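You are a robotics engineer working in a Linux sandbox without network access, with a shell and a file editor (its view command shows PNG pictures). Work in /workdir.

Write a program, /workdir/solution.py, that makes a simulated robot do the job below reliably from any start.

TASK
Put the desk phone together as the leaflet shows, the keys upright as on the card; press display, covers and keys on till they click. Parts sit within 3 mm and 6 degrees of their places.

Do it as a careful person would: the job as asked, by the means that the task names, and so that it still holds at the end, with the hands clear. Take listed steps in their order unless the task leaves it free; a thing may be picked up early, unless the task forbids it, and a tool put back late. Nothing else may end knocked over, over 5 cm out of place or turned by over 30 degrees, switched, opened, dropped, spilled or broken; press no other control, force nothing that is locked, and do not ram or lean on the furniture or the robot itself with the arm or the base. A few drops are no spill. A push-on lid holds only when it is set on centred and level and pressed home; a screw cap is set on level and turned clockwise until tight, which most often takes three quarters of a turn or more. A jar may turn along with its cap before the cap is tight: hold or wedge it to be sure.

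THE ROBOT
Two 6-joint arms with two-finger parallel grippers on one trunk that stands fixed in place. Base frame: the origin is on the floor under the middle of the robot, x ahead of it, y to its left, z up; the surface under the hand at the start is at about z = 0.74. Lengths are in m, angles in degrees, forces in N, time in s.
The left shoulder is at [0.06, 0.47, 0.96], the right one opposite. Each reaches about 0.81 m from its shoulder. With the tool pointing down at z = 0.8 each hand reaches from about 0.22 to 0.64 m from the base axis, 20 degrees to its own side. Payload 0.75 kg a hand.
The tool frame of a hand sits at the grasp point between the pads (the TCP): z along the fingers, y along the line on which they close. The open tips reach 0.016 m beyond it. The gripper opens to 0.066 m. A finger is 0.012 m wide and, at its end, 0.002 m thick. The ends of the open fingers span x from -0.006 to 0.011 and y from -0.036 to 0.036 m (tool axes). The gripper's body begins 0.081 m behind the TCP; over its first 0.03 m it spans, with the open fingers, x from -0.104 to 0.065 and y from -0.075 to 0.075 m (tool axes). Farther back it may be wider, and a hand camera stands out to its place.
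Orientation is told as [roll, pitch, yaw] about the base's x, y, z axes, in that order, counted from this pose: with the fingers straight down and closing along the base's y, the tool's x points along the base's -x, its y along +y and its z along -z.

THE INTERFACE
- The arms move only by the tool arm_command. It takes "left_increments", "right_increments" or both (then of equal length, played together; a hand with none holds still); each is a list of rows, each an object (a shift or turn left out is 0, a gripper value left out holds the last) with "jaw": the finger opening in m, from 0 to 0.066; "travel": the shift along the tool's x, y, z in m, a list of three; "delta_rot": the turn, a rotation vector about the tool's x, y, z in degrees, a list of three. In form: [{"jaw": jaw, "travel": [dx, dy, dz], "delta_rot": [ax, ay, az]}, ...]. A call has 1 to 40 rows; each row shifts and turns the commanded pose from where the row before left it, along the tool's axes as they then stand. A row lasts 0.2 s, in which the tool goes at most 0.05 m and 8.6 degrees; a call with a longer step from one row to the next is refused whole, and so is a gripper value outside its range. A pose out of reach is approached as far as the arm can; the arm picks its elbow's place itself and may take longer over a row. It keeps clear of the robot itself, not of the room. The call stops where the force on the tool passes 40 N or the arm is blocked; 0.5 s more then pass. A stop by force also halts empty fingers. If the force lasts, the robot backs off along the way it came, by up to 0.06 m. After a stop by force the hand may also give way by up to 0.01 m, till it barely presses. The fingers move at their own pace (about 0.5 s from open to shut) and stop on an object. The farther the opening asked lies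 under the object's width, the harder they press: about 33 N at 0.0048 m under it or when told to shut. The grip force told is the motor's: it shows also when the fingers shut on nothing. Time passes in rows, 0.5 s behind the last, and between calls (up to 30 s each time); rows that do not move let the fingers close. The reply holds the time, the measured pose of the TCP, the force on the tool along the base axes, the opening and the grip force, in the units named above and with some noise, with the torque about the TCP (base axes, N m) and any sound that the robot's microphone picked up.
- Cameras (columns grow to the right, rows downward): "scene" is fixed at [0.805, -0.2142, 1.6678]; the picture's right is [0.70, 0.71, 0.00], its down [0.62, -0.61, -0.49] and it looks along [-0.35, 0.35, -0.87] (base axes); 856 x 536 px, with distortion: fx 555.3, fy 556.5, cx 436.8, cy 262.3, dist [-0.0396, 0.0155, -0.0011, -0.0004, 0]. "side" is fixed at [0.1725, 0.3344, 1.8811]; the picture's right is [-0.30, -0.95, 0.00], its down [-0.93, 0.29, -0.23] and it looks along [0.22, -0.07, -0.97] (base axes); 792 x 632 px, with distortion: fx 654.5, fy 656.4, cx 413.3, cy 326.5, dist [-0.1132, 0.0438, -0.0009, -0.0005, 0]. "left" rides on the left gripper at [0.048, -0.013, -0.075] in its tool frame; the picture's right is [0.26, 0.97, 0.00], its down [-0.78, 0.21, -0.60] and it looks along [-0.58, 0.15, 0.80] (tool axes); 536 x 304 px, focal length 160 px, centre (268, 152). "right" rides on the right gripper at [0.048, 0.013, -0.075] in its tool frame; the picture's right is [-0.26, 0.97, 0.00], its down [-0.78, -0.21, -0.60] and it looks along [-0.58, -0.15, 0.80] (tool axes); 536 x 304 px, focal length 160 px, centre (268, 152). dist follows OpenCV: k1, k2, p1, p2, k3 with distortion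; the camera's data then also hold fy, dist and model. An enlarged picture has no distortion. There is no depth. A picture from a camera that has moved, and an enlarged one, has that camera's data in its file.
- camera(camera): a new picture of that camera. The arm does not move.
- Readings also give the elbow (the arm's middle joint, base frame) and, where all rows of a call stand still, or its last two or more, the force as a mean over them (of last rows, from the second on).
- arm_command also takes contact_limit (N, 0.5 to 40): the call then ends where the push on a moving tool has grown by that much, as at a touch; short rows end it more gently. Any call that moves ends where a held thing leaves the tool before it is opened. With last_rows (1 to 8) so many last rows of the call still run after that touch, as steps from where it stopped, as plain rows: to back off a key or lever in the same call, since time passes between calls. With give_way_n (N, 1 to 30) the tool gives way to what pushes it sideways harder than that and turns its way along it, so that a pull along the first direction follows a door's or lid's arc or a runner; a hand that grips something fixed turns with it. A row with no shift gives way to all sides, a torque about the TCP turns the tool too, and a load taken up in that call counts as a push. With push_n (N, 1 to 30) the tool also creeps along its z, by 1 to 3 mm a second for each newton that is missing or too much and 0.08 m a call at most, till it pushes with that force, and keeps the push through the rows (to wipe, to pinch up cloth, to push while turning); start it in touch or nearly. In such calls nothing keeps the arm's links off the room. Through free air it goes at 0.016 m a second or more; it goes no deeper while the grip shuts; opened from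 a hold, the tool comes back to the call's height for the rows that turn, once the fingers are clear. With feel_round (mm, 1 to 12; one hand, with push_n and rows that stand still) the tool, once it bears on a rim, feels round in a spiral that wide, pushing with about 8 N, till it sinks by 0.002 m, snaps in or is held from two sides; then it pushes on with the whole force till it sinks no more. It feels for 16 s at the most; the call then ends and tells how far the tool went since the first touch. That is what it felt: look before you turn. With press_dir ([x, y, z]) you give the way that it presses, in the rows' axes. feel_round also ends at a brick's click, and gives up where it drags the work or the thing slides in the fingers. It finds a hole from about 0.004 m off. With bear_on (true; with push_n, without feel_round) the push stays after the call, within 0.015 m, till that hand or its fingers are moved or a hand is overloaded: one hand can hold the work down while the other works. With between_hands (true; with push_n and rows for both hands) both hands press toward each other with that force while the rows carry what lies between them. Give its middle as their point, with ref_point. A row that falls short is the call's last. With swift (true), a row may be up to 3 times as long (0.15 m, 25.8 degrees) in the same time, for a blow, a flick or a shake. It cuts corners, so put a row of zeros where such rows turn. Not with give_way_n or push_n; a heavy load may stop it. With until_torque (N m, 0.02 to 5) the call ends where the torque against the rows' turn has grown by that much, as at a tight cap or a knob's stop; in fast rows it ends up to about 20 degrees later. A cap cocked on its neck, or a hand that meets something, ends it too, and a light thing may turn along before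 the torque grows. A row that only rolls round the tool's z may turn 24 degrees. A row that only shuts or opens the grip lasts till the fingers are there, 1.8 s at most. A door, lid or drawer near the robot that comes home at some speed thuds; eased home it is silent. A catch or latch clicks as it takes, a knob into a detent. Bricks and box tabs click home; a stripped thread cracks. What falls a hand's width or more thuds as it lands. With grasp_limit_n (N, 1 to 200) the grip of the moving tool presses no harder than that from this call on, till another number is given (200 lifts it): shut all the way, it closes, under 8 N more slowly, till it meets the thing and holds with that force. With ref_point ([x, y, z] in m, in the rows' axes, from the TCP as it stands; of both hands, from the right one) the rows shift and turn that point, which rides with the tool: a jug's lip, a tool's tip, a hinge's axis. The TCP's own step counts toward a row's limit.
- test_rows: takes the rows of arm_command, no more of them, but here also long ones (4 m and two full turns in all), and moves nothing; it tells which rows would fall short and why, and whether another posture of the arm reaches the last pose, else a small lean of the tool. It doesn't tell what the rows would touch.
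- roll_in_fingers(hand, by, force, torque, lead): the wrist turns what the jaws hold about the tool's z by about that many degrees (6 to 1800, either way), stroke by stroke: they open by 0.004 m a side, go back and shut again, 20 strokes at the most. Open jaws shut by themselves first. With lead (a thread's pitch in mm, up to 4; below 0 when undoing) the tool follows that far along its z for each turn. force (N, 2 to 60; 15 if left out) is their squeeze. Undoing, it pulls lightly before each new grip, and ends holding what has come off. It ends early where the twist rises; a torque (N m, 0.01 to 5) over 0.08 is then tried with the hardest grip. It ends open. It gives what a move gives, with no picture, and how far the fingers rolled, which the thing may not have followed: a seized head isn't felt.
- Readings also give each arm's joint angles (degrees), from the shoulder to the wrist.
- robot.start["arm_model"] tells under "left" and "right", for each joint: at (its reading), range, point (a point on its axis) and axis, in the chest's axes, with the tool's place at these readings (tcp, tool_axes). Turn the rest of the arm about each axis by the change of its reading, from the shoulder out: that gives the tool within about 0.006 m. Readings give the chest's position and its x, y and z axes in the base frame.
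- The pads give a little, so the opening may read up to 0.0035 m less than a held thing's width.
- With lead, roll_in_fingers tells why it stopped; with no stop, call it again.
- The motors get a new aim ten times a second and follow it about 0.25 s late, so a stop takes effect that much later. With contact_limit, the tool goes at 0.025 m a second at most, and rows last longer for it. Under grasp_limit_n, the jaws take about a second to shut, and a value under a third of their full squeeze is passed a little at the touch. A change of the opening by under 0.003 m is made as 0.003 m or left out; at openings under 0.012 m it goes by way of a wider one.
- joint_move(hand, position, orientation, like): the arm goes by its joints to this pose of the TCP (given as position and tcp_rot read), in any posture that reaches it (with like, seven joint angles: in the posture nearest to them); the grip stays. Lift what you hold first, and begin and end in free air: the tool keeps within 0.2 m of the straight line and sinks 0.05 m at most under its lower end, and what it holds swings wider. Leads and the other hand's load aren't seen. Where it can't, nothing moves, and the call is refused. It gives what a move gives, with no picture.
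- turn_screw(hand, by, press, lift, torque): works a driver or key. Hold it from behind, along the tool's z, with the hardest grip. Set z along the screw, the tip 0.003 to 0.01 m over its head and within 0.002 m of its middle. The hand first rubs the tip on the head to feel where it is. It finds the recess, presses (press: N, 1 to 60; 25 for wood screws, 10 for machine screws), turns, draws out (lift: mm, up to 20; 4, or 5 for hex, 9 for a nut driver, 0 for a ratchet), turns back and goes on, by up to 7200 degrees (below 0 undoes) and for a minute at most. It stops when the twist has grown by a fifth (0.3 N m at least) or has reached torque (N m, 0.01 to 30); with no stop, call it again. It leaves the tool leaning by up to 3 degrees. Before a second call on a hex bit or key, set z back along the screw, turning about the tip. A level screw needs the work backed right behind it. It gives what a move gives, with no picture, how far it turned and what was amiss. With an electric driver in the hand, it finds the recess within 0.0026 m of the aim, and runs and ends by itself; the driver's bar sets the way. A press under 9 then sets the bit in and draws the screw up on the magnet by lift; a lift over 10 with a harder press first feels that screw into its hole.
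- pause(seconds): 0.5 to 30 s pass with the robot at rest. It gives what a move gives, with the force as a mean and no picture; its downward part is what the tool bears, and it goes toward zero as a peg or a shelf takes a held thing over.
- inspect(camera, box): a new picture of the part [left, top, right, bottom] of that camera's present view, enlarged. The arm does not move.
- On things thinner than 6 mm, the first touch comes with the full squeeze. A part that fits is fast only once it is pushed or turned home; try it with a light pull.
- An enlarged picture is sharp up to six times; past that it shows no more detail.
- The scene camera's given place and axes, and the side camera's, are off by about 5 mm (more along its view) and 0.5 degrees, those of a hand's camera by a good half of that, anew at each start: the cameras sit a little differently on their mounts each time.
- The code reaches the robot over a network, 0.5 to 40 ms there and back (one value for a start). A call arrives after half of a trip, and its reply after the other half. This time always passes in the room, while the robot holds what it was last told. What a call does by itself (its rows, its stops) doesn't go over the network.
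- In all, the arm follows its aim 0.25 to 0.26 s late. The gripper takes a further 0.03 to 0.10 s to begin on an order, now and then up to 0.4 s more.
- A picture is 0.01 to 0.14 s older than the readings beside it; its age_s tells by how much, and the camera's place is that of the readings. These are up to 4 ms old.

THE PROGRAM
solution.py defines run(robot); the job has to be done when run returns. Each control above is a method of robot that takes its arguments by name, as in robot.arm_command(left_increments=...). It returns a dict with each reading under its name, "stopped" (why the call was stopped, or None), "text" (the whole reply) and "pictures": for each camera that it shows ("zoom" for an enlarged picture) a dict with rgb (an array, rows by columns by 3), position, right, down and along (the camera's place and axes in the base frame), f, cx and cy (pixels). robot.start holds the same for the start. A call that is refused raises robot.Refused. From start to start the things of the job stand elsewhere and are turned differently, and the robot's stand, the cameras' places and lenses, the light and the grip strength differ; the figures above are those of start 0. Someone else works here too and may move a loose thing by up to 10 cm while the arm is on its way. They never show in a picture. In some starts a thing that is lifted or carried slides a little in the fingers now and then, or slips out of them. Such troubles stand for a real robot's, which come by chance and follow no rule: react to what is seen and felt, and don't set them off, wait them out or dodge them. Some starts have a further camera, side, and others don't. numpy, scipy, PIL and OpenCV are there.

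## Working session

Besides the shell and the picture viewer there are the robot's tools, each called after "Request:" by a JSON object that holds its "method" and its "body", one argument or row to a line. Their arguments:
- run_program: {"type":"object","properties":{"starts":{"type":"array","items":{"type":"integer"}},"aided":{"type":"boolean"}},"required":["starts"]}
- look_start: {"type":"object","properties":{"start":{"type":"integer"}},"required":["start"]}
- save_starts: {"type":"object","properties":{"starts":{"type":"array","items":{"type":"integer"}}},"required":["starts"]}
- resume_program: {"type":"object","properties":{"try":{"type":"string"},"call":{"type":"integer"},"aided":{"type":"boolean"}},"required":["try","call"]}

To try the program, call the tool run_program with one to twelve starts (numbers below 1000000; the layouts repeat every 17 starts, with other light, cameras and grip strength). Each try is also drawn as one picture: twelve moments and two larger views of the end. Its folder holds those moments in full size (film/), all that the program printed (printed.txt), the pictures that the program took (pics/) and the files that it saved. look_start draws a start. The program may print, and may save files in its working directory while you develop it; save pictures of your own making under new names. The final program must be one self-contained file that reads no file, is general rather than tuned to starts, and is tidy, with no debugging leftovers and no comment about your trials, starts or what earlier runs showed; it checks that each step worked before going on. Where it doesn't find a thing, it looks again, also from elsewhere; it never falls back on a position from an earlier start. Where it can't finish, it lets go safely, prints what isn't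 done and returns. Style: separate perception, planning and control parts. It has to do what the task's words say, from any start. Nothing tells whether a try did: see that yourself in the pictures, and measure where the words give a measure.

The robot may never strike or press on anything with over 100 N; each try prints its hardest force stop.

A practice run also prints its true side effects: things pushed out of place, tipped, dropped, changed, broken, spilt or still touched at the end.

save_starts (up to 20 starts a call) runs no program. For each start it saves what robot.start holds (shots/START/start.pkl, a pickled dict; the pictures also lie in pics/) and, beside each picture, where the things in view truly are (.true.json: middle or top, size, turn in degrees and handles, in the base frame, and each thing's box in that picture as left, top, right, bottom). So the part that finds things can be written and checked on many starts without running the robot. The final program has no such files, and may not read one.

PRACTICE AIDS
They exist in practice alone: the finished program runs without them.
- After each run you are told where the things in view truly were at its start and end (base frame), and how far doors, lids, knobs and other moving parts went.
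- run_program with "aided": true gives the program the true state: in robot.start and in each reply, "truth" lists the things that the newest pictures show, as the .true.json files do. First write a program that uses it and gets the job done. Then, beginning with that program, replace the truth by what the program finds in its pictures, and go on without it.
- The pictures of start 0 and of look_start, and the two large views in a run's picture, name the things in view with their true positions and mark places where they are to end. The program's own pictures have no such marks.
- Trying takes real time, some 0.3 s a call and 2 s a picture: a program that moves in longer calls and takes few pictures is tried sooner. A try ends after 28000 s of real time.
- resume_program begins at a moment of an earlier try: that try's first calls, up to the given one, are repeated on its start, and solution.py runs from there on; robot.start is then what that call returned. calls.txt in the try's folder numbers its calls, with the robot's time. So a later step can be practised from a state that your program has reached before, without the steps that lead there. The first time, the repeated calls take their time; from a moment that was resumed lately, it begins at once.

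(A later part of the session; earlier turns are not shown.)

View /workdir/runs/051_start114/film.png

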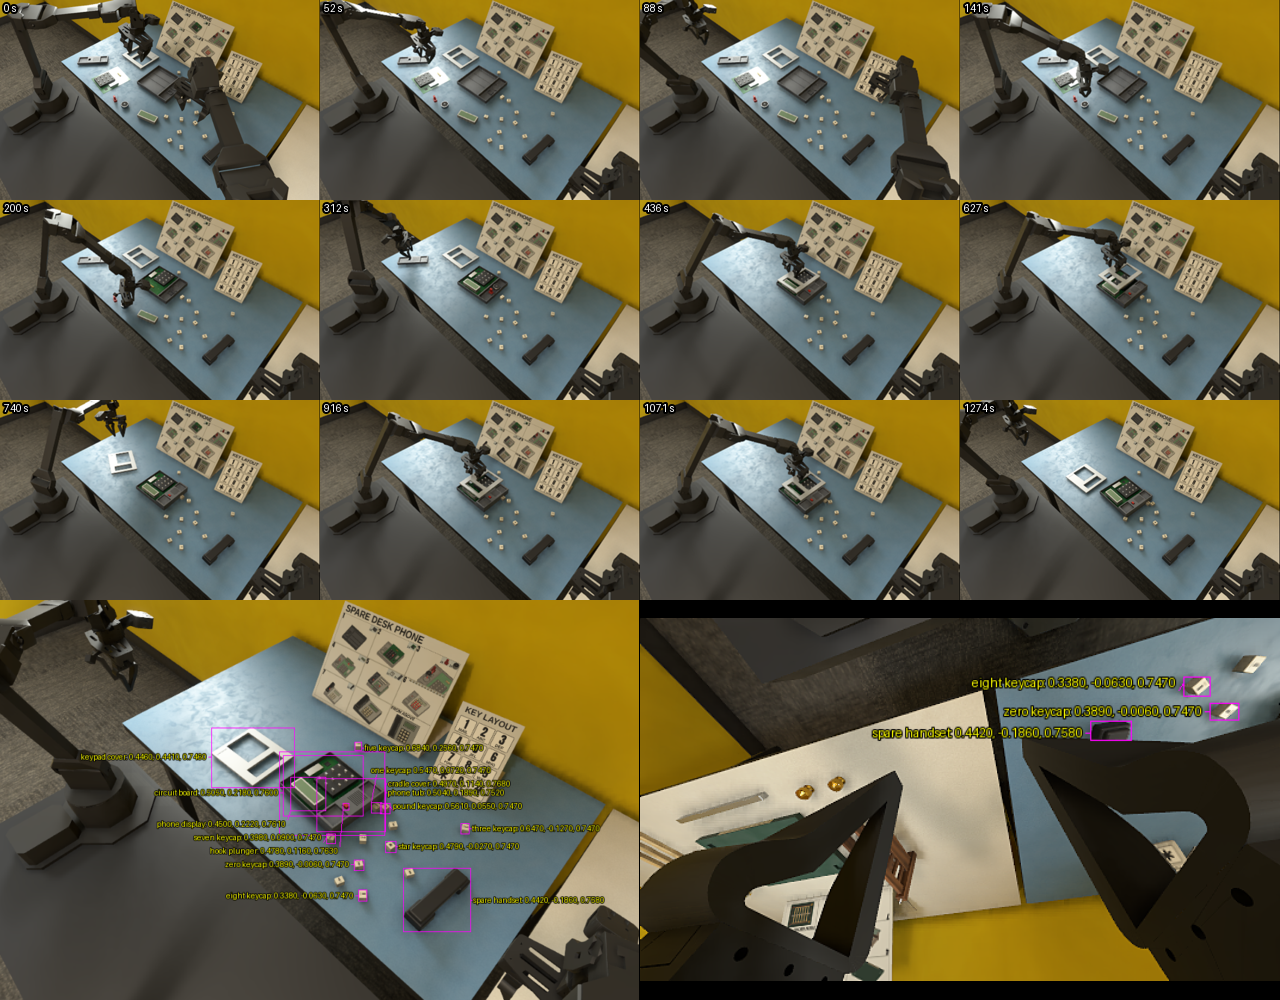

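```bash
cd /workdir; wc -l src/*; cat src/j_work.py | sed -n 1,330p
```

```text
   169 src/a_geometry.py
   195 src/b_shapes.py
   197 src/c_parts.py
   308 src/d_fit.py
   154 src/e_hand.py
   105 src/f_detect.py
   214 src/g_control.py
   444 src/h_plan.py
   313 src/i_crew.py
   418 src/j_work.py
   113 src/k_run.py
  2630 total


class Handler:
    """Takes parts up and sets them down, guided by the working hand's camera."""

    SQUEEZE = 6.0

    def __init__(self, crew):
        self.crew, self.scene, self.planner = crew, crew.scene, crew.planner

    def see_lying(self, thing, frame, doubt):
        """Where a part truly lies that is expected at a pose."""
        kind = thing.kind
        view = self.crew.arm.look(carry(frame, kind.shape.corners), 3 * doubt + 2)
        turn = min(doubt, 100 / kind.size)
        prior = spread((doubt, doubt, 1.3), (0.4, 0.4, turn) if kind.shape.lies_flat(frame) else turn)
        pivot, others = carry(frame, kind.shape.middle), self.scene.bodies(thing)
        fit = locate([view], [(kind.shape, frame)], pivot, prior, others)
        shown("lying " + thing.name, view, [(kind.shape, fit.motion @ frame)], round(fit.support, 2), off(fit.motion @ frame, frame))  #D
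        frame = fit.motion @ frame
        thing.lost = fit.support < Surveyor.ENOUGH - 0.05
        check = not thing.lost and doubt > 2 and not turns_to_go(frame)
        if check and kind.name == "key":
            name, upright = read_key(view, frame)
            thing.lost = name != thing.name if name else fit.support < Surveyor.ENOUGH + 0.05
            frame = upright if name else frame
        elif check and kind.turns == 1:
            reverse = frame @ pose(turn=rot_z(np.pi))
            rival = refine([view], [(kind.shape, reverse)], pivot, prior, others)
            note("    reverse", round(rival.support, 2))  #D
            frame = rival.motion @ reverse if rival.support > fit.support + 0.015 else frame
        if thing.lost:
            raise Trouble(f"the {thing.name} is not where it was")
        return frame

    def see_held(self, view, doubt):
        """Finds how the load sits in the fingers; a long slide has to show clearly. Tells if it was found."""
        self.crew.check_grip()
        load, tool = self.crew.load, view.tool
        shape = load.thing.kind.shape
        snug, slid = (locate([view], [(shape, tool @ load.held)], carry(tool, Fingers.TIP),
                             spread((slide, 0.5, slide), (0.8, 2 * slide, 0.8), tool)) for slide in (1, doubt))
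        fit = slid if slid.support > snug.support + 0.1 or snug.support < Surveyor.ENOUGH else snug
        held = inverse(tool) @ fit.motion @ tool @ load.held
        shown("held " + load.thing.name, view, [(shape, tool @ held)], round(fit.support, 2), off(held, load.held))  #D
        if fit.support >= Surveyor.ENOUGH:
            load.held = held
        return fit.support >= Surveyor.ENOUGH

    def look_at_load(self):
        corners = carry(self.crew.load_pose(), self.crew.load.thing.kind.shape.corners)
        return any(self.see_held(self.crew.arm.look(corners, 4 + 2 * doubt), doubt) for doubt in (4, 8))

    def take(self, thing, plan):
        """Grips a part. Returns no load if it lies so differently that a new plan is due."""
        arm, grasp = self.crew.use(plan.side), plan.grasp
        over = carry(plan.start, thing.kind.shape.corners)[:, 2].max() - carry(plan.start @ grasp.tool, Fingers.TIP)[2]
        opening = self.planner.opening(thing, grasp, plan.start, 3)
        self.crew.travel(backed_off(plan.start @ grasp.tool, max(over + 28, 42)))
        frame = self.see_lying(thing, plan.start, 4)
        self.scene.enter(thing, thing.kind.shape.settled(frame @ inverse(plan.start) @ thing.frame))
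        distance, angle = gap_between(frame, plan.start)
        if distance > 8 or angle > 15 * DEG:
            return None
        arm.move(backed_off(frame @ grasp.tool, over + 8), 15, opening)
        target = self.see_lying(thing, frame, 1.5) @ grasp.tool
        self.close_in(target)
        error = step_from(inverse(arm.tool()) @ target, Fingers.TIP)
        gap = arm.grip(grasp.width - self.SQUEEZE)
        note("grip", thing.name, "open", opening, error[:3], error[3:] / DEG, "gap %.1f" % gap)  #D
        if not grasp.width - 4 < gap < grasp.span + 2:
            self.let_go(opening)
            raise Trouble(f"the {thing.name} was not gripped")
        return Load(thing, grasp, motion_from(error * (1, 0, 1, 0, 1, 0), Fingers.TIP) @ inverse(grasp.tool))

    def close_in(self, target):
        """Brings the open fingers down to a pose. If they sink past it, they come again and aim higher."""
        arm, short = self.crew.arm, 0.0
        for too_deep in (1.5, 1.5, 1.5, 2, 2.5, 2.5):
            arm.move(backed_off(target, 3.5 + short), 8)
            arm.line_up(target, Fingers.TIP, 30, 0.9, 3)
            for above in (short, short / 2, 0):
                left = arm.lower(raised(target, above), Fingers.TIP) + above
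                if left < 1:
                    break
            if left > -too_deep:
                return
            note("    again %.1f" % left)  #D
            short = min(short / 2 - left, 7)
            arm.move(backed_off(target, 10.5 + short), 8)
        raise Trouble("the fingers keep sinking too deep")

    def pick(self, thing, plan):
        self.crew.load = self.take(thing, plan)
        if self.crew.load and not self.lift():
            self.let_go(self.planner.opening(thing, self.crew.load.present_grasp(), thing.frame, 1.5))
        return self.crew.load

    def lift(self):
        """Raises the load. If its seat comes along, the load has clicked in unheard, and is put back."""
        crew, thing = self.crew, self.crew.load.thing
        start, tool = crew.load_pose(), crew.arm.tool()
        seat = min(self.scene.seats(thing), key=lambda seat: gap_between(seat, start)[1])
        may_be_fast = thing.kind.clicks and gap_between(seat, start)[0] < 12
        for height in (10, max(22, thing.kind.entry + 10))[not may_be_fast:]:
            self.move_load(raised(start, height), 11)
            risen = (crew.load_pose() - start)[2, 3]
            if may_be_fast and risen > 5 and self.see_gap(seat) < 0.45 * risen:
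                crew.arm.move(tool, 6)
                crew.link.clicks += 1
                thing.frame, thing.fitted = seat, True
                return False
        return True

    def see_gap(self, seat):
        """How far at most the raised load is above its seat, which has either stayed or come along."""
        crew, scene, thing, frame = self.crew, self.scene, self.crew.load.thing, self.crew.load_pose()
        view = crew.past_load(crew.arm.look(carry(frame, thing.kind.shape.corners), 65))
        parts = [part for part in scene.phone() if scene.carrier(part) is scene.base(thing)]
        fits = [(locate([view], [(part.kind.shape, start @ inverse(seat) @ part.frame) for part in parts],
                        start[:3, 3], spread(2.5, 2)), start) for start in (seat, frame)]
        credible = max(0.5, *(fit.support - 0.06 for fit, _ in fits))
        note("  LIFT", off(frame, seat), [(round(f.support, 2), off(frame, f.motion @ s)) for f, s in fits])  #D
        gaps = [(frame - fit.motion @ start)[2, 3] for fit, start in fits if fit.support > credible]
        return max(gaps, default=np.inf)

    def let_go(self, opening):
        arm = self.crew.arm
        arm.relax()
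        arm.grip(opening)
        self.crew.load = None
        arm.move(raised(arm.tool(), 35), 15)
        arm.jump(raised(arm.tool(), 10))  # keeps the motors' aim from drifting off the sum of the rows

    def carry_to(self, frame):
        self.crew.travel(frame @ inverse(self.crew.load.held))

    def move_load(self, frame, stride):
        self.crew.arm.move(frame @ inverse(self.crew.load.held), stride)
        self.crew.check_grip()

    def set_down(self, frame, blind=False):
        """Leaves the load on the table. One that is not seen in the fingers is looked for anew."""
        arm, load = self.crew.arm, self.crew.load
        self.carry_to(raised(frame, 20))
        seen = not blind and not load.grasp.askew and self.look_at_load()
        self.move_load(raised(frame, 3), 10)
        left = arm.lower(raised(frame, -2) @ inverse(load.held), load.held[:3, 3])
        note("set down", "left %.1f" % left, off(self.crew.load_pose(), frame))  #D
        if seen and left > 7:
            self.scene.map.block(load.thing.kind.shape, frame)
            self.move_load(raised(frame, 40), 10)
            raise Trouble(f"something lies where the {load.thing.name} was to be set down")
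        load.thing.frame = load.thing.kind.shape.resting(self.crew.load_pose())
        if not seen or turns_to_go(frame):
            load.thing.fall(load.thing.frame)
        self.let_go(self.planner.opening(load.thing, load.grasp, load.thing.frame, 3))

    def put_away(self):
        """Frees the hand by leaving its load on a clear spot; if that has twisted, as if it had not."""
        load = self.crew.load
        frame = self.planner.resting_place(self.crew.working, load.thing, load.present_grasp())
        twisted = frame is None
        if twisted:
            load.held = inverse(load.grasp.tool)
            frame = self.planner.resting_place(self.crew.working, load.thing, load.grasp)
        self.set_down(load.thing.frame if frame is None else frame, twisted)

    def slide_tub(self, plan):
        note("PLAN tub", plan.side, off(plan.end, plan.start), describe(plan))  #D
        tub = self.scene.tub
        load = self.take(tub, plan)
        if load:
            arm = self.crew.arm
            arm.move(plan.end @ inverse(levelled(tub.frame)) @ arm.tool(), 6)
            self.scene.enter(tub, plan.end)
            self.let_go(self.planner.opening(tub, plan.grasp, plan.end, 3))
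            tub.lost = True


class Fitter(Handler):
    """Brings parts to their seats in the phone and presses them home."""

    PLAY = spread((0.7, 0.7, 0.1), (0.05, 0.05, 0.4))  # of the board in the tub
    HARDEST_PUSH = 33.5

    def __init__(self, crew):
        super().__init__(crew)
        self.pops_seen_to = 0

    # ---- seeing ----

    def see_phone(self, view, thing, home, doubt, screens=()):
        """Finds the phone near where it was thought to be. Returns a part's seat as it shows."""
        scene, view = self.scene, self.crew.past_load(view)
        pivot, phone = (scene.base(thing).frame @ home)[:3, 3], scene.phone()
        prior = spread((doubt, doubt, 1.2), (0.4, 0.4, doubt / 3))
        fit = locate([view], [part.body for part in phone], pivot, prior, screens)
        shown("phone", view, [(p.kind.shape, fit.motion @ p.frame) for p in phone], round(fit.support, 2), int(fit.samples), step_text(fit.motion, pivot), screens=screens)  #D
        if fit.support < 0.45:
            scene.tub.lost = True
            raise Trouble("the phone is not where it was")
        seen = {}
        for carrier in {scene.carrier(part) for part in phone}:
            mine, others = ([(part.kind.shape, fit.motion @ part.frame) for part in phone
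                             if (scene.carrier(part) is carrier) == own] for own in (True, False))
            own = refine([view], mine, pivot, self.PLAY, [*others, *screens], reaches=(5, 3))
            note("    group", carrier.name, round(own.support, 2), int(own.samples), step_text(own.motion, pivot))  #D
            seen[carrier] = own.motion @ fit.motion @ carrier.frame
        scene.enter(scene.tub, levelled(seen[scene.tub]))
        if scene.board in seen:
            seat = pose(scene.board.kind.seat)
            play = step_from(inverse(seen[scene.tub] @ seat) @ seen[scene.board], np.zeros(3))
            most = np.array([1.2, 1.2, 0, 0, 0, 0.8 * DEG])
            scene.enter(scene.board, scene.tub.frame @ seat @ motion_from(np.clip(play, -most, most), np.zeros(3)))
            note("    play", st(play))  #D
        return seen[scene.base(thing)] @ home

    def see_from_afar(self, home):
        """Finds the seat from where the load is clear of the phone, wherever that may have been put."""
        crew, thing = self.crew, self.crew.load.thing
        seat = self.scene.base(thing).frame @ home
        if thing.kind.broad:
            crew.travel(self.planner.outlook(crew.working, crew.arm.blank_view(), thing, crew.load.held, seat))
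        else:
            self.carry_to(raised(seat, TABLE + 54 - seat[2, 3]))
        if not self.look_at_load():
            raise Trouble(f"the {thing.name} does not show in the fingers")
        near = carry(seat, thing.kind.shape.corners)
        view = crew.arm.look(self.scene.tub.corners, 15) if thing.kind.broad else crew.arm.look(near, 65)
        seat = self.see_phone(view, thing, home, 4)
        if not self.planner.can_seat(crew.working, crew.load, seat):
            raise Trouble(f"the {thing.name} can't be fitted as it is held")
        return seat

    def see_close(self, home, doubt):
        """Sees the load and its seat in one picture."""
        crew, thing = self.crew, self.crew.load.thing
        frames = self.scene.base(thing).frame @ home, crew.load_pose()
        view = crew.arm.look(np.vstack([carry(frame, thing.kind.shape.corners) for frame in frames]), 26)
        if not self.see_held(view, 3):
            self.look_at_load()
        return self.see_phone(view, thing, home, doubt)

    def height_over(self, seat):
        """How far the load is above its seat, by its middle or, less strictly, by its highest corner."""
        kind = self.crew.load.thing.kind
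        heights = (carry(self.crew.load_pose(), kind.shape.corners) - carry(seat, kind.shape.corners))[:, 2]
        return max(heights.mean(), heights.max() - 0.025 * kind.size)

    def is_down(self, seat, home, grace):
        """Whether the load has sunk into its seat, which it may have dragged along."""
        kind = self.crew.load.thing.kind

        def aside(seat):
            return not kind.broad and norm((self.crew.load_pose() - seat)[:2, 3]) > 4.5

        self.look_at_load()
        note("  sunk", off(self.crew.load_pose(), seat), "height %.1f" % self.height_over(seat), truly(self.crew.load.thing))  #D
        return self.height_over(seat) < kind.sunk + grace and not (aside(seat) and aside(self.see_close(home, 5)))

    def check_seat(self, view, thing, home, clicked=False):
        """Makes sure that a part lies in its seat. If it does not, notes where it is."""
        shape, seat = thing.kind.shape, self.see_phone(view, thing, home, 3, [thing.body])
        others = [other.body for other in self.scene.phone() if other is not thing]
        for doubt in (1.5, 6):
            fit = locate([view], [(shape, seat)], carry(seat, shape.middle), spread(doubt, doubt), others)
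            shown("SEAT " + thing.name, view, [(shape, fit.motion @ seat)], round(fit.support, 2), off(fit.motion @ seat, seat), truly(thing), screens=others)  #D
            if fit.support >= Surveyor.ENOUGH:
                break
        miss = step_from(inverse(seat) @ fit.motion @ seat, shape.middle)
        near = norm(miss[:2]) < 2.8 and miss[2] < 5.5 and norm(miss[3:]) < 5 * DEG
        if not clicked and not (fit.support >= Surveyor.ENOUGH and near):
            thing.fall(seat)
            raise Trouble(f"the {thing.name} is not in its seat")
        thing.frame = self.scene.base(thing).frame @ home

    def check_again(self, thing):
        """Makes sure that a part which only lies in its seat is still there."""
        view = self.crew.look_at(carry(thing.frame, thing.kind.shape.middle), 170, thing.corners, 35)
        if view:
            self.check_seat(view, thing, self.scene.place(thing))

    # ---- fitting ----

    def listen(self, kind):
        """A test for whether a part of that kind has clicked in from now on."""
        link, clicks = self.crew.link, self.crew.link.clicks
        return lambda: kind.clicks and link.clicks > clicks

    def insert(self, thing, home):
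        """Puts the load into its seat, which is given in the frame of what it sits on."""
        crew, kind, pops = self.crew, thing.kind, self.crew.link.pops
        clicked = self.listen(kind)
        self.bring_home(home, clicked)
        thing.frame, thing.fitted = self.scene.base(thing).frame @ home, clicked()
        self.let_go(self.planner.opening(thing, crew.load.present_grasp(), thing.frame, 1.5))
        crew.arm.move(raised(crew.arm.tool(), 25 + 0.5 * kind.size), jaw=Arm.OPEN, rest=1)
        self.check_seat(crew.arm.look(thing.corners, 35), thing, home, clicked() and crew.link.pops == pops)
        for _ in range(3):
            if kind.clicks and not clicked():
                self.press_with_fingertips(thing, clicked)
        if kind.clicks and not clicked():
            raise Trouble(f"the {thing.name} does not click in")
        thing.fitted = True

    def bring_home(self, home, clicked):
        """Gets the load down into its seat and presses it, if it is held near where that is done.

        If the first press brings no click, the load may be jammed, and it is set in once more.
        Where a click will tell, the later attempts rely less on the height that is seen.
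        """
        crew, load = self.crew, self.crew.load
        kind, presses = load.thing.kind, 0
        for attempt in range(5):
            seat = self.corner_in(home, attempt) if load.thing is self.scene.board else self.sink_in(home)
            grace = 0.7 * max(attempt - 1, 0) * kind.clicks
            crew.arm.relax()  # a click that came while a picture is taken would go unheard
            down = clicked() or self.is_down(seat, home, grace)
            if not down and self.height_over(seat) < kind.feels:
                note("  feel")  #D
                crew.arm.feel_round(4)
                crew.arm.relax()
                down = clicked() or self.is_down(seat, home, grace)
            if down and kind.clicks and norm(carry(inverse(load.held), Fingers.TIP)[:2] - kind.press_at) < 20:
                self.press(Fingers.TIP, clicked)
                presses += 1
            crew.arm.relax()
            if clicked() or (down and presses != 1) or not self.lift():
                return
```

```bash
cd /workdir; sed -n 330,420p src/j_work.py; sed -n 1,250p src/h_plan.py
```

```text
                return
        raise Trouble(f"the {load.thing.name} does not go in")

    def sink_in(self, home):
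        """Lines the load up over its seat and lowers it as far as it goes. Returns the seat."""
        arm, load = self.crew.arm, self.crew.load
        kind, seat = load.thing.kind, self.see_from_afar(home)
        if kind.broad:
            self.carry_to(raised(seat, TABLE + 50 - seat[2, 3]))
        self.move_load(raised(seat, kind.entry + 4), 8 if kind.broad else 12)
        note("  near", off(self.crew.load_pose(), seat))  #D
        seat = self.see_close(home, 1.5)
        target, point = seat @ inverse(load.held), load.held[:3, 3]
        arm.line_up(raised(target, kind.entry), point, max(0.7 * kind.size, 25), 0.45, 6)
        note("  lined up", off(self.crew.load_pose(), seat))  #D
        arm.lower(raised(target, kind.entry - 3), point)
        height, before = (self.crew.load_pose() - seat)[2, 3], np.inf
        while height > 0.5 and before - height > 1.5:
            note("    down", off(self.crew.load_pose(), seat))  #D
            self.move_load(raised(seat, max(height - 5, -2)), 5)
            height, before = (self.crew.load_pose() - seat)[2, 3], height
        return seat

    def corner_in(self, home, attempt):
        """Dips one corner of the load into the bay, slides it home there and lets the rest down."""
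        crew, kind, seat = self.crew, self.crew.load.thing.kind, self.see_from_afar(home)
        half, hand = kind.shape.high[:2], crew.arm.hand

        def cornered(sign, back, depth, slant):
            turn = slant * 13 / (2 * half - 10) * sign
            dipped = turned_about(np.r_[sign * half, 0], (-turn[1], turn[0], 0))
            return seat @ shifted(dipped, np.r_[-sign * back, kind.entry - depth])

        signs = sorted(np.array([(1, 1), (1, -1), (-1, 1), (-1, -1)]),
                       key=lambda sign: -hand.room(cornered(sign, 0, 0, 1) @ inverse(crew.load.held)))
        sign = signs[attempt % 2]
        self.carry_to(cornered(sign, 10, -5, 1))
        for back, depth, slant in ((8, 7, 1), (2, 7, 1), (-3, 7, 1), (-4, 7.5, 0.55), (-4.5, 8, 0),
                                   (-2.5, kind.entry - 4, 0), (-2, kind.entry + 1, 0)):
            self.move_load(cornered(sign, back, depth, slant), 4)
            note("    corner", sign, back, depth, slant, carry(inverse(seat) @ crew.load_pose(), np.r_[sign * half, 0]) - np.r_[sign * half, 0], off(crew.load_pose(), cornered(sign, back, depth, slant)))  #D
        return seat

    def press(self, point, clicked):
        """Bears down ever harder with a point of the tool till the part clicks."""
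        arm = self.crew.arm
        for count in range(14):
            if clicked() or (count > 2 and arm.force()[2] > self.HARDEST_PUSH) or not arm.push(4.5, point):
                break
        note("  pushes", count, arm.force(), clicked())  #D

    def press_with_fingertips(self, thing, clicked):
        crew, kind, home = self.crew, thing.kind, self.scene.place(thing)
        spot = np.r_[kind.press_at, kind.shape.high[2] + kind.rest]
        planned = carry(thing.frame, spot)
        side, tool = self.planner.pressing(planned, crew.working)
        arm = crew.use(side)
        crew.travel(raised(tool, 35), rest=1)
        seat = self.see_phone(arm.look(thing.corners, 40), thing, home, 3, [thing.body])
        tool = shifted(tool, carry(seat, spot) - planned)
        arm.grip(0)
        arm.move(raised(tool, 5), 10)
        arm.line_up(tool, Fingers.CORNER, 20, 0.8, 3)
        arm.lower(raised(tool, -2), Fingers.CORNER)
        note("  fingertips", side, off(arm.tool(), tool))  #D
        self.press(Fingers.CORNER, clicked)
        arm.relax()
        arm.move(raised(arm.tool(), 35), 12)
        thing.frame = self.scene.base(thing).frame @ home

    def count_loose(self):
        """How many of the fitted parts have popped loose and not clicked in again."""
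        link = self.crew.link
        return max(sum(part.kind.clicks for part in self.scene.phone()) - link.clicks + link.pops, 0)

    def press_loose_parts(self):
        """After a pop, presses part after part till all are fast; a loose one can't be told by eye.

        The keypad cover comes first, since a finger that lets go of a key can pry at its rim.
        """
        things = self.scene.things
        names = dict.fromkeys(("keypad cover", *reversed(ORDER)))
        suspects = [things[name] for name in names if things[name].fitted and things[name].kind.clicks]
        for part in 2 * suspects if self.crew.link.pops > self.pops_seen_to else ():
            if self.count_loose():
                top = things["handset"] if part.name == "cradle cover" and things["handset"].fitted else part
                note("LOOSE", self.count_loose(), "press", top.name)  #D
                self.press_with_fingertips(top, self.listen(part.kind))
        self.pops_seen_to = self.crew.link.pops


# ======================================================================================
# Planning
# ======================================================================================

@dataclass(eq=False)
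class Thing:
    name: str
    kind: Kind
    frame: np.ndarray = None  # where it was last seen
    lost: bool = True
    fell: bool = False  # it may lie any way up, and on top of other things
    fitted: bool = False  # it is the tub, or sits in it

    @property
    def body(self):
        return self.kind.shape, self.frame

    @property
    def corners(self):
        return carry(self.frame, self.kind.shape.corners)

    def fall(self, frame):
        self.frame, self.lost, self.fell, self.fitted = frame, True, True, False


@functools.cache
def gripper_points(opening):
    """Points on the fingers and the gripper's body, and the room that each should keep."""
    rows = [(x, side * (opening / 2 + y), 15.6 - up, 0.04 * up)
            for up in (0, 2, 4, 7, 10, 14, 19, 25, 32, 42, 54)
            for x in np.linspace(-0.8 - 0.364 * up, 8.9 + 0.194 * up, 3)
            for y in (0.1 * up, 1.5 + 0.458 * up) for side in (1, -1)]
    rows += [(x, side * (opening / 2 + y), -51, 3) for x in (-26, 29) for y in (6, 28) for side in (1, -1)]
    rows += [(x, y, -81, 4) for x in (-104, -60, 0, 65) for y in np.linspace(-75, 75, 9)]
    rows += [(x, y, -72, 3) for x in (40, 56) for y in (-24, 0, 24)]
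    rows += [(x, y, -130, 4) for x in (-125, 60) for y in (-60, 0, 60)]
    table = np.array(rows)
    return table[:, :3], table[:, 3]


class Scene:
    """What is known of the table: the things on it, and the room that is free round them."""

    NEAR_LIMIT, SIDE_LIMITS = 180.0, (-520.0, 900.0)
    LEAFLET_SLOPE = 65 * DEG

    def __init__(self):
        self.things = {name: Thing(name, kind) for name, kind in PARTS.items()}
        self.tub, self.board = self.things["tub"], self.things["board"]
        self.tub.fitted = True
        self.map, self.far_edge = None, ([0.0], [600.0])

    def use_map(self, table_map):
        self.map = table_map
        self.far_edge = (table_map.places[0, :, 1], table_map.far_edge())

    def bodies(self, without=None):
        return [thing.body for thing in self.things.values()
                if thing is not without and not (self.tub if thing.fitted else thing).lost]

    def phone(self):
        return [thing for thing in self.things.values() if thing.fitted]

    def phone_parts(self):
        """The shapes of the tub and of all that sits in it, with their poses in the tub."""
        return [(thing.kind.shape, np.eye(4) if thing is self.tub else inverse(self.tub.frame) @ thing.frame)
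                for thing in self.phone()]

    def enter(self, thing, frame):
        """Notes where a thing has been seen. What sits on it goes along."""
        for rider in self.phone():
            if rider is not thing and thing in (self.tub, self.carrier(rider)):
                rider.frame = frame @ inverse(thing.frame) @ rider.frame
        thing.frame, thing.lost, thing.fell = frame, False, False

    def base(self, thing):
        """What a part sits on."""
        return self.board if thing.kind.name in ("key", "display") else self.tub

    def place(self, thing):
        """A part's pose on what it sits on."""
        return inverse(self.base(thing).frame) @ thing.frame

    def carrier(self, thing):
        """What a fitted part is one body with: the board has some play in the tub."""
        return thing if thing is self.board else self.base(thing)

    def seats(self, thing):
        """The poses in which a part is home."""
        base = self.base(thing)
        return same_ways(thing.kind, base.frame @ pose(np.subtract(thing.kind.seat, base.kind.seat)))

    def clearance(self, points, bodies, enough=15.0):
        """How far each point is from the bodies, the table, the leaflet and the robot's stand."""
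        x, y, z = points.T
        before_leaflet = np.interp(y, *self.far_edge) - x
        ramp = before_leaflet * np.sin(self.LEAFLET_SLOPE) + (z - TABLE) * np.cos(self.LEAFLET_SLOPE)
        distance = np.minimum.reduce([z - TABLE, ramp, x - self.NEAR_LIMIT, y - self.SIDE_LIMITS[0],
                                      self.SIDE_LIMITS[1] - y, np.full(len(x), enough)])
        for shape, frame in bodies:
            local = carry(inverse(frame), points)
            near = ((local > shape.low - enough) & (local < shape.high + enough)).all(1)
            if near.any():
                distance[near] = np.minimum(distance[near], shape.distance(local[near]))
        return distance

    def hand_clearance(self, tool, opening, bodies):
        points, margins = gripper_points(round(opening))
        return (self.clearance(carry(tool, points), bodies) - margins).min()

    def free_room(self, thing):
        """For each cell of the map, how far it is from anything but that thing."""
        taken = self.map.blocked()
        for other in self.things.values():
            if other is not thing and (other is self.tub or not other.fitted):
                taken |= self.map.under(*other.body, 0)
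        return cv2.distanceTransform((~taken).astype(np.uint8), cv2.DIST_L2, 5) * self.map.CELL


def same_ways(kind, frame):
    return [frame @ pose(turn=rot_z(2 * np.pi * i / kind.turns)) for i in range(kind.turns)]


@dataclass(eq=False)
class Grasp:
    tool: np.ndarray  # the tool's pose in the part's frame
    width: float
    span: float  # the least opening that goes round the part
    cost: float = 0.0

    @property
    def askew(self):
        return self.span > self.width


@functools.cache
def grasps_for(shape, grips, askew):
    """The ways to hold a part, the fingers leaning within the gripped faces; best first.

    Fingers that stand askew to the faces, or short of their middle, reach farther, but only
    serve to fetch the part.
    """
    leans = (-55, -50, -43, -36, -28) if askew else (0, -10, 10, -20, 20, -28, 28, -36, 36, -43, -50)
    skews = (-40, -28, -15, 0, 15, 28, 40) if askew else (0,)
    grasps = []
    for grip, flip, lean, skew in itertools.product(grips, (0, 180), leans, skews):
        heading = rot_z((grip.facing + flip + skew) * DEG)
        turn = heading @ FINGERS_DOWN @ rot_y(lean * DEG)
        for short in {0, askew * grip.slack * max(1 - abs(skew) / 50, 0)}:
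            tool = pose(grip.place - short * heading[:, 0] + turn @ (grip.overlap * UP - Fingers.TIP), turn)
            cost = grip.cost + (lean / 18) ** 2 + abs(skew) / 2 + 1.5 * short
            for span in np.arange(grip.width + 1, Arm.OPEN - 6, 1.5) if askew else (grip.width,):
                points, margins = gripper_points(round(span + 4))
                if (shape.distance(carry(tool, points)) - margins).min() > 0.5:
                    grasps.append(Grasp(tool, grip.width, span, cost))
                    break
    return sorted(grasps, key=lambda grasp: grasp.cost)


@functools.cache
def grasps_all_round(shape):
    """The ways to hold a small part however it lies: by any two faces, and from any side."""
    grasps = []
    for solid, quarter, lean, overlap in itertools.product(shape.solids, QUARTER_TURNS, range(-45, 45, 9), (2, -1.5)):
        turn, width = quarter @ rot_y(lean * DEG), np.abs(quarter[:, 1]) @ (solid.high - solid.low)
        tool = pose((solid.low + solid.high) / 2 + turn @ (overlap * UP - Fingers.TIP), turn)
        points, margins = gripper_points(round(width + 4))
        if width < Arm.OPEN - 10 and (shape.distance(carry(tool, points)) - margins).min() > 0.5:
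            grasps.append(Grasp(tool, width, width, 2 - overlap))
    return grasps


@functools.cache
def seat_grasps(name):
    """The grasps that have room at a part's seat, among the parts that are fitted before it."""
    kind = PARTS[name]
    earlier = [PARTS[other] for other in ("tub", *ORDER[:ORDER.index(name)])]

    def has_room(grasp):
        points, margins = gripper_points(round(grasp.span + 3))
        points = carry(grasp.tool, points) + kind.seat
        return all((other.shape.distance(points - other.seat) - margins).min() > -0.5 for other in earlier)

    return [grasp for grasp in grasps_for(kind.shape, kind.grips, False) if has_room(grasp)]


@dataclass
class Plan:
    """A hand takes a part that lies at `start` by a grasp, and leaves it at `end`."""
    cost: float
    side: str = None
    grasp: Grasp = None
    start: np.ndarray = None
    end: np.ndarray = None
    home: bool = False


class Planner:
    """Chooses grasps, places to set things down, places to look from and ways through the air."""

    RELAY_COST, TURN_COST = 4.0, 30.0

    def __init__(self, scene, hands):
        self.scene, self.hands = scene, hands

    def reach_cost(self, side, tool, seated):
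        """How near the arm's limits a pose is. At a seat it needs some room to press."""
        room = self.hands[side].room(tool) / DEG - (3.2 if seated else 0)
        return np.where(room > 0.3, 40 / (np.abs(room) + 2.5), np.inf)

    def pose_cost(self, side, thing, grasp, frame, seated):
        """How awkward it is to hold a part at a pose, and to open the fingers there."""
        tool = frame @ grasp.tool
        cost = self.reach_cost(side, tool, seated)
        if cost == np.inf:
            return np.inf
        opening = min(grasp.span + (3 if seated else 6), Arm.OPEN)
        clear = self.scene.hand_clearance(tool, opening, self.scene.bodies(thing))
        steep = seated * max(np.arccos(min(-tool[2, 2], 1)) / DEG - 20, 0) / 2.2
        return cost + steep + 6 / (clear + 1.5) + (tool[2, 1] / 0.2) ** 2 if clear > -0.5 else np.inf

    def can_seat(self, side, load, seat):
        """Whether a part that may have slid in the fingers can still be brought to its seat."""
        tool = seat @ inverse(load.held)
        deeper = (carry(seat @ load.grasp.tool, Fingers.TIP) - carry(tool, Fingers.TIP))[2]
        clear = self.scene.hand_clearance(tool, load.grasp.span, self.scene.bodies(load.thing))
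        note("    can seat: deeper %.1f clear %.1f" % (deeper, clear))  #D
        return self.hands[side].room(tool) > 0.5 * DEG and clear > (0.2 if deeper > 2.5 else -1.3)

    def best_way(self, side, thing, grasp, frames, seated=False):
        return min(((self.pose_cost(side, thing, grasp, frame, seated), frame) for frame in frames),
                   key=lambda pair: pair[0], default=(np.inf, None))

    def options(self, thing, frames, grasps=None, seated=False):
        """A plan for each hand and grasp that can hold a part at one of the poses; best first."""
        found, grasps = [], grasps or grasps_for(thing.kind.shape, thing.kind.grips, False)
        for side, grasp in itertools.product(self.hands, grasps):
            cost, frame = self.best_way(side, thing, grasp, frames, seated)
            if cost < np.inf:
                found.append(Plan(cost + grasp.cost, side, grasp, frame, frame))
        return sorted(found, key=lambda plan: plan.cost)

    def direct(self, thing, frame, endings):
        """The best plan that takes a part from a pose straight to its seat."""
        best = Plan(np.inf)
        for ending in endings:
            if ending.cost + 1 < best.cost:
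                more, start = self.best_way(ending.side, thing, ending.grasp, same_ways(thing.kind, frame))
```

```bash
cd /workdir; sed -n 250,444p src/h_plan.py; sed -n 48,112p src/c_parts.py; cat dev/sol_dev.py; ls dev
```

```text
                more, start = self.best_way(ending.side, thing, ending.grasp, same_ways(thing.kind, frame))
                if ending.cost + more < best.cost:
                    best = replace(ending, cost=ending.cost + more, start=start, home=True)
        return best

    def spots(self, thing, sides, count, face=np.eye(4)):
        """Poses in which a part could lie clear of all else, within easy reach of the given arms."""
        table_map, shape = self.scene.map, thing.kind.shape
        places, room = table_map.places[..., :2], self.scene.free_room(thing)
        reach = np.max([norm(places - self.hands[side].kinematics.shoulder[:2]) for side in sides], 0)
        worth = (np.minimum(room - shape.high[:2].min(), 40) - 0.3 * np.maximum(reach - 530, 0)
                 - 0.02 * norm(places - thing.frame[:2, 3]) - 0.4 * np.maximum(300 - places[..., 0], 0))
        worth[room < shape.high[:2].min() + 6] = -np.inf
        frames = []
        while count and worth.max() > -np.inf:
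            spot, count = places[np.unravel_index(worth.argmax(), worth.shape)], count - 1
            worth[norm(places - spot) < 60] = -np.inf
            turned = [flat_pose(*spot, TABLE, yaw * 30 * DEG) @ face
                      for yaw in range(12 if turns_to_go(face) else 12 // thing.kind.turns)]
            frames += [frame for frame in turned if room[table_map.under(shape, frame, 0)].min() > 6]
        return frames

    def plan(self, thing):
        """Takes a part to its seat, or else to a spot from which it can be taken there."""
        best = Plan(np.inf) if turns_to_go(thing.frame) else self.onward(thing)
        return self.righting(thing) if best.side is None and thing.kind.tumbles else best

    def onward(self, thing):
        """The same for a part that is upright."""
        endings = self.options(thing, self.scene.seats(thing), seated=True)
        best = self.direct(thing, thing.frame, endings)
        if not endings or best.cost < endings[0].cost + self.RELAY_COST + 6:
            return best
        ways = same_ways(thing.kind, thing.frame)
        starts = self.options(thing, ways)
        if not starts or starts[0].cost > 16:
            starts += self.options(thing, ways, grasps_for(thing.kind.shape, thing.kind.grips, True))
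            starts.sort(key=lambda plan: plan.cost)
        for side in self.hands:
            mine = [start for start in starts if start.side == side][:4]
            for end in self.spots(thing, {side, endings[0].side}, 7) if mine else ():
                onward = self.direct(thing, end, endings[:8]).cost + self.RELAY_COST
                for start in mine:
                    if onward + start.cost < best.cost:
                        more, way = self.best_way(side, thing, start.grasp, same_ways(thing.kind, end))
                        if onward + start.cost + more < best.cost:
                            best = replace(start, cost=onward + start.cost + more, end=way)
        return best

    def righting(self, thing):
        """Takes a part that has tumbled to a clear spot, and turns it as far toward upright as may be."""
        shape, best = thing.kind.shape, Plan(np.inf)
        grasps = grasps_all_round(shape)
        faces = [raised(shape.resting(shape.turned(turn)), -TABLE) for turn in thing.kind.faces]
        standing = [(face, [grasp for grasp in grasps if self.scene.hand_clearance(
            shifted(face, (400, 0, TABLE)) @ grasp.tool, grasp.span + 6, ()) > 1]) for face in faces]
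        starts = self.options(thing, same_ways(thing.kind, thing.frame), grasps)
        for face, fitting in standing:
            stage, mine = turns_to_go(face), [start for start in starts if start.grasp in fitting][:6]
            if not mine or self.TURN_COST * stage >= best.cost:
                continue
            turning = [grasp for other, good in standing if turns_to_go(other) < stage
                       for grasp in good if grasp in fitting]
            for end in self.spots(thing, [mine[0].side], 6, face):
                cost, start = min(((start.cost + self.pose_cost(start.side, thing, start.grasp, end, False), start)
                                   for start in mine), key=lambda pair: pair[0])
                cost += self.TURN_COST * stage
                if stage and cost < best.cost:
                    cost += min((plan.cost for plan in self.options(thing, [end], turning)), default=np.inf)
                if cost < best.cost:
                    best = replace(start, cost=cost, end=end)
        return best

    def seat_costs(self, tub):
        """How awkward to reach the seats that are still empty would be, with the tub at a pose."""
        costs = []
        for thing in self.scene.things.values():
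            if not thing.fitted:
                grasps = seat_grasps(thing.name)
                tools = tub @ pose(thing.kind.seat) @ np.array([grasp.tool for grasp in grasps])
                reach = np.min([self.reach_cost(side, tools, True) for side in self.hands], 0)
                costs.append(min((reach + [grasp.cost for grasp in grasps]).min(), 40))
        return np.array(costs)

    def tub_shift(self):
        """A plan to slide the tub a little, if some of its seats are hard to reach where it stands."""
        tub, costs = self.scene.tub, self.seat_costs(self.scene.tub.frame)
        if costs.max() < 9:
            return None
        room, ends = self.scene.free_room(tub), []
        for x, y, yaw in itertools.product(range(-36, 37, 12), range(-36, 37, 12), (0, -10, 10, -20, 20)):
            way = [shifted(tub.frame, (share * x, share * y, 0)) @ pose(turn=rot_z(share * yaw * DEG))
                   for share in (1, 0.5)]
            if np.hypot(x, y) < 39 and all(room[self.scene.map.under(TUB, frame, 0)].min() > 3 for frame in way):
                after = self.seat_costs(way[0])
                ends.append((after.max() + after.mean() + np.hypot(x, y) / 40 + abs(yaw) / 24, way[0]))
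        starts = self.options(tub, [tub.frame])
        for cost, end in sorted(ends, key=lambda pair: pair[0]):
            for start in starts if cost < costs.max() + costs.mean() - 1.5 else ():
                if self.reach_cost(start.side, end @ start.grasp.tool, False) < 6:
                    return replace(start, end=end)
        return None

    def resting_place(self, side, thing, grasp):
        """A pose on the table at which a hand can leave the part that it holds, if there is one."""
        frames = [way for frame in self.spots(thing, [side], 6) for way in same_ways(thing.kind, frame)]
        cost, frame = self.best_way(side, thing, grasp, frames)
        return frame if cost < np.inf else None

    def opening(self, thing, grasp, frame, least):
        """The widest useful opening of the fingers round a part at a pose."""
        bodies = [*self.scene.bodies(thing), (thing.kind.shape, frame)]
        openings = {play: min(grasp.span + 2 * play, Arm.OPEN) for play in (9, 7, 5, 4, 3, 2, least) if play >= least}
        room = {play: self.scene.hand_clearance(frame @ grasp.tool, wide, bodies) for play, wide in openings.items()}
        no_worse = room[least] - 0.1 if thing.kind.shape.lies_flat(frame) else np.inf
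        return openings[next((play for play in openings if room[play] > min(1 + play / 4, no_worse)), least)]

    def pressing(self, point, working):
        """An arm, and a pose of its tool with the fingertips on a point."""
        choices = []
        for side, lean, yaw in itertools.product(self.hands, (0, -15, -28, -40), (0, -25, 25)):
            hand = self.hands[side]
            x, y, _ = point - hand.kinematics.shoulder
            turn = rot_z(np.arctan2(y, x) + yaw * DEG) @ FINGERS_DOWN @ rot_y(lean * DEG)
            tool = pose(point - turn @ Fingers.CORNER, turn)
            awkward = 40 * DEG / max(hand.room(tool), 1e-3) + (lean / 18) ** 2 + abs(yaw) / 50 + 2 * (side != working)
            choices.append((awkward, side, tool))
        return min(choices, key=lambda choice: choice[0])[1:]

    def viewpoint(self, target, distance, sides, swerve=0.0):
        """An arm, and a pose of its tool, that show a target from as nearly above as may be."""
        for slant, side in itertools.product(np.array([10, 22, 34, 45, 55]) * DEG, sides):
            hand = self.hands[side]
            back = rot_z(swerve) @ unit((hand.kinematics.shoulder - target) * (1, 1, 0))
            for lean, facing in ((slant, back), (-slant, back), (slant, np.array([-1.0, 0, 0]))):
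                tool = hand.aimed(target + distance * (np.sin(lean) * back + np.cos(lean) * UP), target, facing)
                if hand.room(tool) > 6 * DEG and self.scene.hand_clearance(tool, Arm.OPEN, self.scene.bodies()) > 9:
                    return side, tool
        return None, None

    def side_view(self, target, distance, bearing, sides):
        """An arm, and a pose of its tool, that show a target aslant from a given side."""
        for slant, side, turn in itertools.product((40, 30, 18, 5), sides, (0, 50, -50, 100, -100, 180)):
            hand = self.hands[side]
            eye = target + distance * (rot_z(bearing) @ rot_y(slant * DEG))[:, 2]
            tool = hand.aimed(eye, target, rot_z(turn * DEG) @ unit((hand.kinematics.shoulder - target) * (1, 1, 0)))
            if hand.room(tool) > 6 * DEG and self.scene.hand_clearance(tool, Arm.OPEN, self.scene.bodies()) > 9:
                return side, tool
        return self.viewpoint(target, distance, sides, 0.6 * np.sin(bearing))

    def outlook(self, side, blank, thing, held, seat):
        """A pose over a seat from which the phone shows well past the carried part."""
        hand, shape = self.hands[side], thing.kind.shape
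        phone = [part.body for part in self.scene.phone()]
        view, best = blank.behind(shape, blank.tool @ held), (-np.inf, raised(seat, 50) @ inverse(held))
        asides = [(0, 0, 0)] + [rot_z(turn * 45 * DEG)[:, 0] * far for turn in range(8) for far in (60, 120)]
        for aside, height in itertools.product(asides, (50, 90)):
            tool = shifted(seat, aside + height * UP) @ inverse(held)
            load = carry(tool @ held, shape.corners)
            clear = min(self.scene.hand_clearance(tool, 40, ()), self.scene.clearance(load, ()).min())
            if hand.room(tool) < 2 * DEG or clear < 8:
                continue
            view.camera = tool @ hand.mount
            points, along, weight, *_ = visible_edges(view, phone)
            slopes = pixel_slopes(view, points, across_edges(view, points, along)[2], seat[:3, 3])
            doubt = np.linalg.inv((slopes.T * weight / 6) @ slopes + np.linalg.inv(spread(3, (0.4, 0.4, 2))))
            worth = -np.sqrt(doubt[0, 0] + doubt[1, 1] + 80**2 * doubt[5, 5]) - 0.002 * (norm(np.array(aside)) + height)
            best = max(best, (worth, tool), key=lambda pair: pair[0])
        return best[1]

    def route(self, side, start, goal, opening, load=None):
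        """Joint angles along a clear way: straight up, across as low as is safe, straight down."""
        hand, bodies = self.hands[side], self.scene.bodies(load and load.thing)
        points, margins = gripper_points(round(opening))
        if load:
            more = carry(load.held, load.thing.kind.shape.points[::7])
            points, margins = np.vstack([points, more]), np.r_[margins, np.zeros(len(more))]
        best = (-np.inf, None)
        for height, inward in ((55, 0), (75, 0), (55, 1), (110, 0), (90, 1), (160, 1)):
            a, b = (raised(tool, max(TABLE + height - carry(tool, points)[:, 2].min(), 0)) for tool in (start, goal))
            stops = [hand.joints(a), hand.joints(b)]
            if inward:
                via = hand.joints(pose(hand.kinematics.shoulder + (400, 0, max(a[2, 3], b[2, 3]) - 960), FINGERS_DOWN))
                via[[0, 5]] = np.mean(stops, 0)[[0, 5]]
                stops.insert(1, via)
            across = [q for ends in zip(stops, stops[1:]) for q in hand.swing(*ends)]
            least = [(self.scene.clearance(carry(hand.tool(q), points), bodies) - margins).min()
                     for q in (stops[0], *across)]
            spare = min(least) - min(least[0], least[-1], 10) + 2
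            path = [*(hand.line(start, a, 30) if a[2, 3] > start[2, 3] + 1 else ()), *across,
                    *(hand.line(b, goal, 25) if b[2, 3] > goal[2, 3] + 1 else ())]
            best = max(best, (spare, path), key=lambda pair: pair[0])
            if spare > 0:
                break
        return best[1]
class Grip:
    """Two faces to hold a part by: the middle between them, and the way that they face."""
    place: tuple
    facing: float  # degrees about z; 0 closes along y
    width: float
    overlap: float  # how far the fingertips reach past the middle
    cost: float = 0.0
    slack: float = 0.0  # how far off the middle the faces still give a hold


@dataclass(eq=False)
class Kind:
    name: str
    shape: Shape
    tint: tuple = None  # lightness, blueness and greenness against the table's
    turns: int = 1  # in how many ways round it looks and fits the same
    seat: tuple = (0, 0, 0)  # its place in the tub
    entry: float = 0.0  # how far above its seat it first meets what guides it
    rest: float = 0.0  # how far above its seat it lies before it clicks in
    sunk: float = 4.0  # seen lower than this above its seat, it has gone in
    feels: float = np.inf  # up to what height above its seat it may be rubbed round to find it
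    grips: tuple = ()
    press_at: tuple = (0, 0)  # where on its top a fingertip presses it home
    shuts_in: tuple = ()  # the loose parts that it covers

    @property
    def size(self):
        return norm(self.shape.high[:2])

    @property
    def clicks(self):
        return self.rest > 0

    @property
    def broad(self):
        """In the fingers it hides most of the phone."""
        return self.shape.high[0] > 60

    @property
    def tumbles(self):
        """When it falls, it may come to lie on any face."""
        return self.size < 55

    @property
    def faces(self):
        """Turns that lay it on each of the faces on which it may lie, the upright one first."""
        turns = {tuple(turn[2]): turn for turn in QUARTER_TURNS}.values()
        return sorted(turns, key=turns_to_go)[:None if self.tumbles else 1]


KINDS = {kind.name: kind for kind in (
    Kind("tub", TUB, grips=(
        *[Grip((-47.1, y, 20), 90, 5.4, 4, abs(y) / 30) for y in (0, -60, 60)],
        *[Grip((-76, y, 20), 0, 2.6, 4, 3) for y in (-88.7, 88.7)])),
    Kind("board", BOARD, (-0.52, -0.2, 0.32), seat=(29, 0, 9), entry=15, sunk=5.5, feels=0, grips=(
        Grip((52, -10, 8.5), 90, 22, 4.5), Grip((52, -10, 10), 90, 22, 3, 2), Grip((52, -10, 8.5), 0, 50, 4.5, 3))),
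    Kind("keypad cover", KEYPAD_COVER, (0.34, -0.32, -0.03), seat=(29, 0, 19), entry=8, rest=2, grips=(
        Grip((52, 0, 10), 90, 48, 3.2), Grip((52, 0, 11), 90, 48, 2.5, 1), Grip((52, -30, 11), 90, 48, 2.5, 3),
        Grip((0, 25.3, 10), 0, 20.6, 3.5, 1)), press_at=(0, 23)),
    Kind("cradle cover", CRADLE_COVER, (-0.17, -0.28, -0.04), seat=(-76, 0, 19), entry=17, rest=2, feels=10, grips=(
        Grip((0, 0, 13), 90, 58, 5), *[Grip((0, y, 14.5), 90, 58, 3.5, 1 + abs(y) / 10) for y in (0, -25, 25)]),
         shuts_in=("speaker", "plunger")),
    Kind("handset", HANDSET, (-0.69, -0.35, -0.03), seat=(-76, 0, 29), entry=8, sunk=3.5, grips=(
        *[Grip((0, y, 27), 90, 36, 6.5, abs(y) / 10) for y in (0, -25, 20)],)),
    Kind("display", DISPLAY, (0.15, -0.38, 0.09), turns=2, seat=(29, 55, 11.3), entry=6.5, rest=2, grips=(
import sys; sys.path.insert(0,'/workdir/dev')
from lib import *
R.pkl
__pycache__
basic.py
build.py
built.py
built_v1.py
common.py
ctl.py
debug.py
dims.pkl
dr2.py
dr3.py
drift.py
e_pop.py
e_pop2.py
e_pop3.py
ed.py
err1.pkl
err1.py
err2.py
f2.py
f3.py
f4.py
fing.py
g1.py
g2.py
g3.py
g4.py
geofit.py
glyphs.pkl
glyphs.txt
h1.py
jl.py
k1.py
k2.py
k3.py
k4.py
k5.py
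lag.py
lag2.py
lag3.py
lag4.py
lag5.py
lag6.py
lag7.py
lag8.py
lagrows.pkl
lib.py
list2.py
list_starts.py
m.py
m2.py
m3.py
m4.py
m5.py
m6.py
mont.py
mosaic.py
mounts.pkl
p1.py
p2.py
plans.py
pop_a.py
pop_b.py
pp.py
reach.py
rect.py
res.sh
s1.py
s2.py
s3.py
s4.py
sol_dev.py
sol_drop.py
sol_show.py
src_bak1
src_bak2
src_bak3
src_bak4
src_bak5
src_bak6
src_bak7
starts.txt
sv.py
sym.pkl
sym.py
sym2.py
sym3.py
sym4.py
t1.py
t10.py
t11.py
t12.py
t2.py
t3.py
t4.py
t5.py
t6.py
t7.py
t8.py
t9.py
t_fast.sh
tubb.py
tubc.py
tubr.py
tubv.py
u.py
u2.py
u3.py
w1.py
w2.py
```

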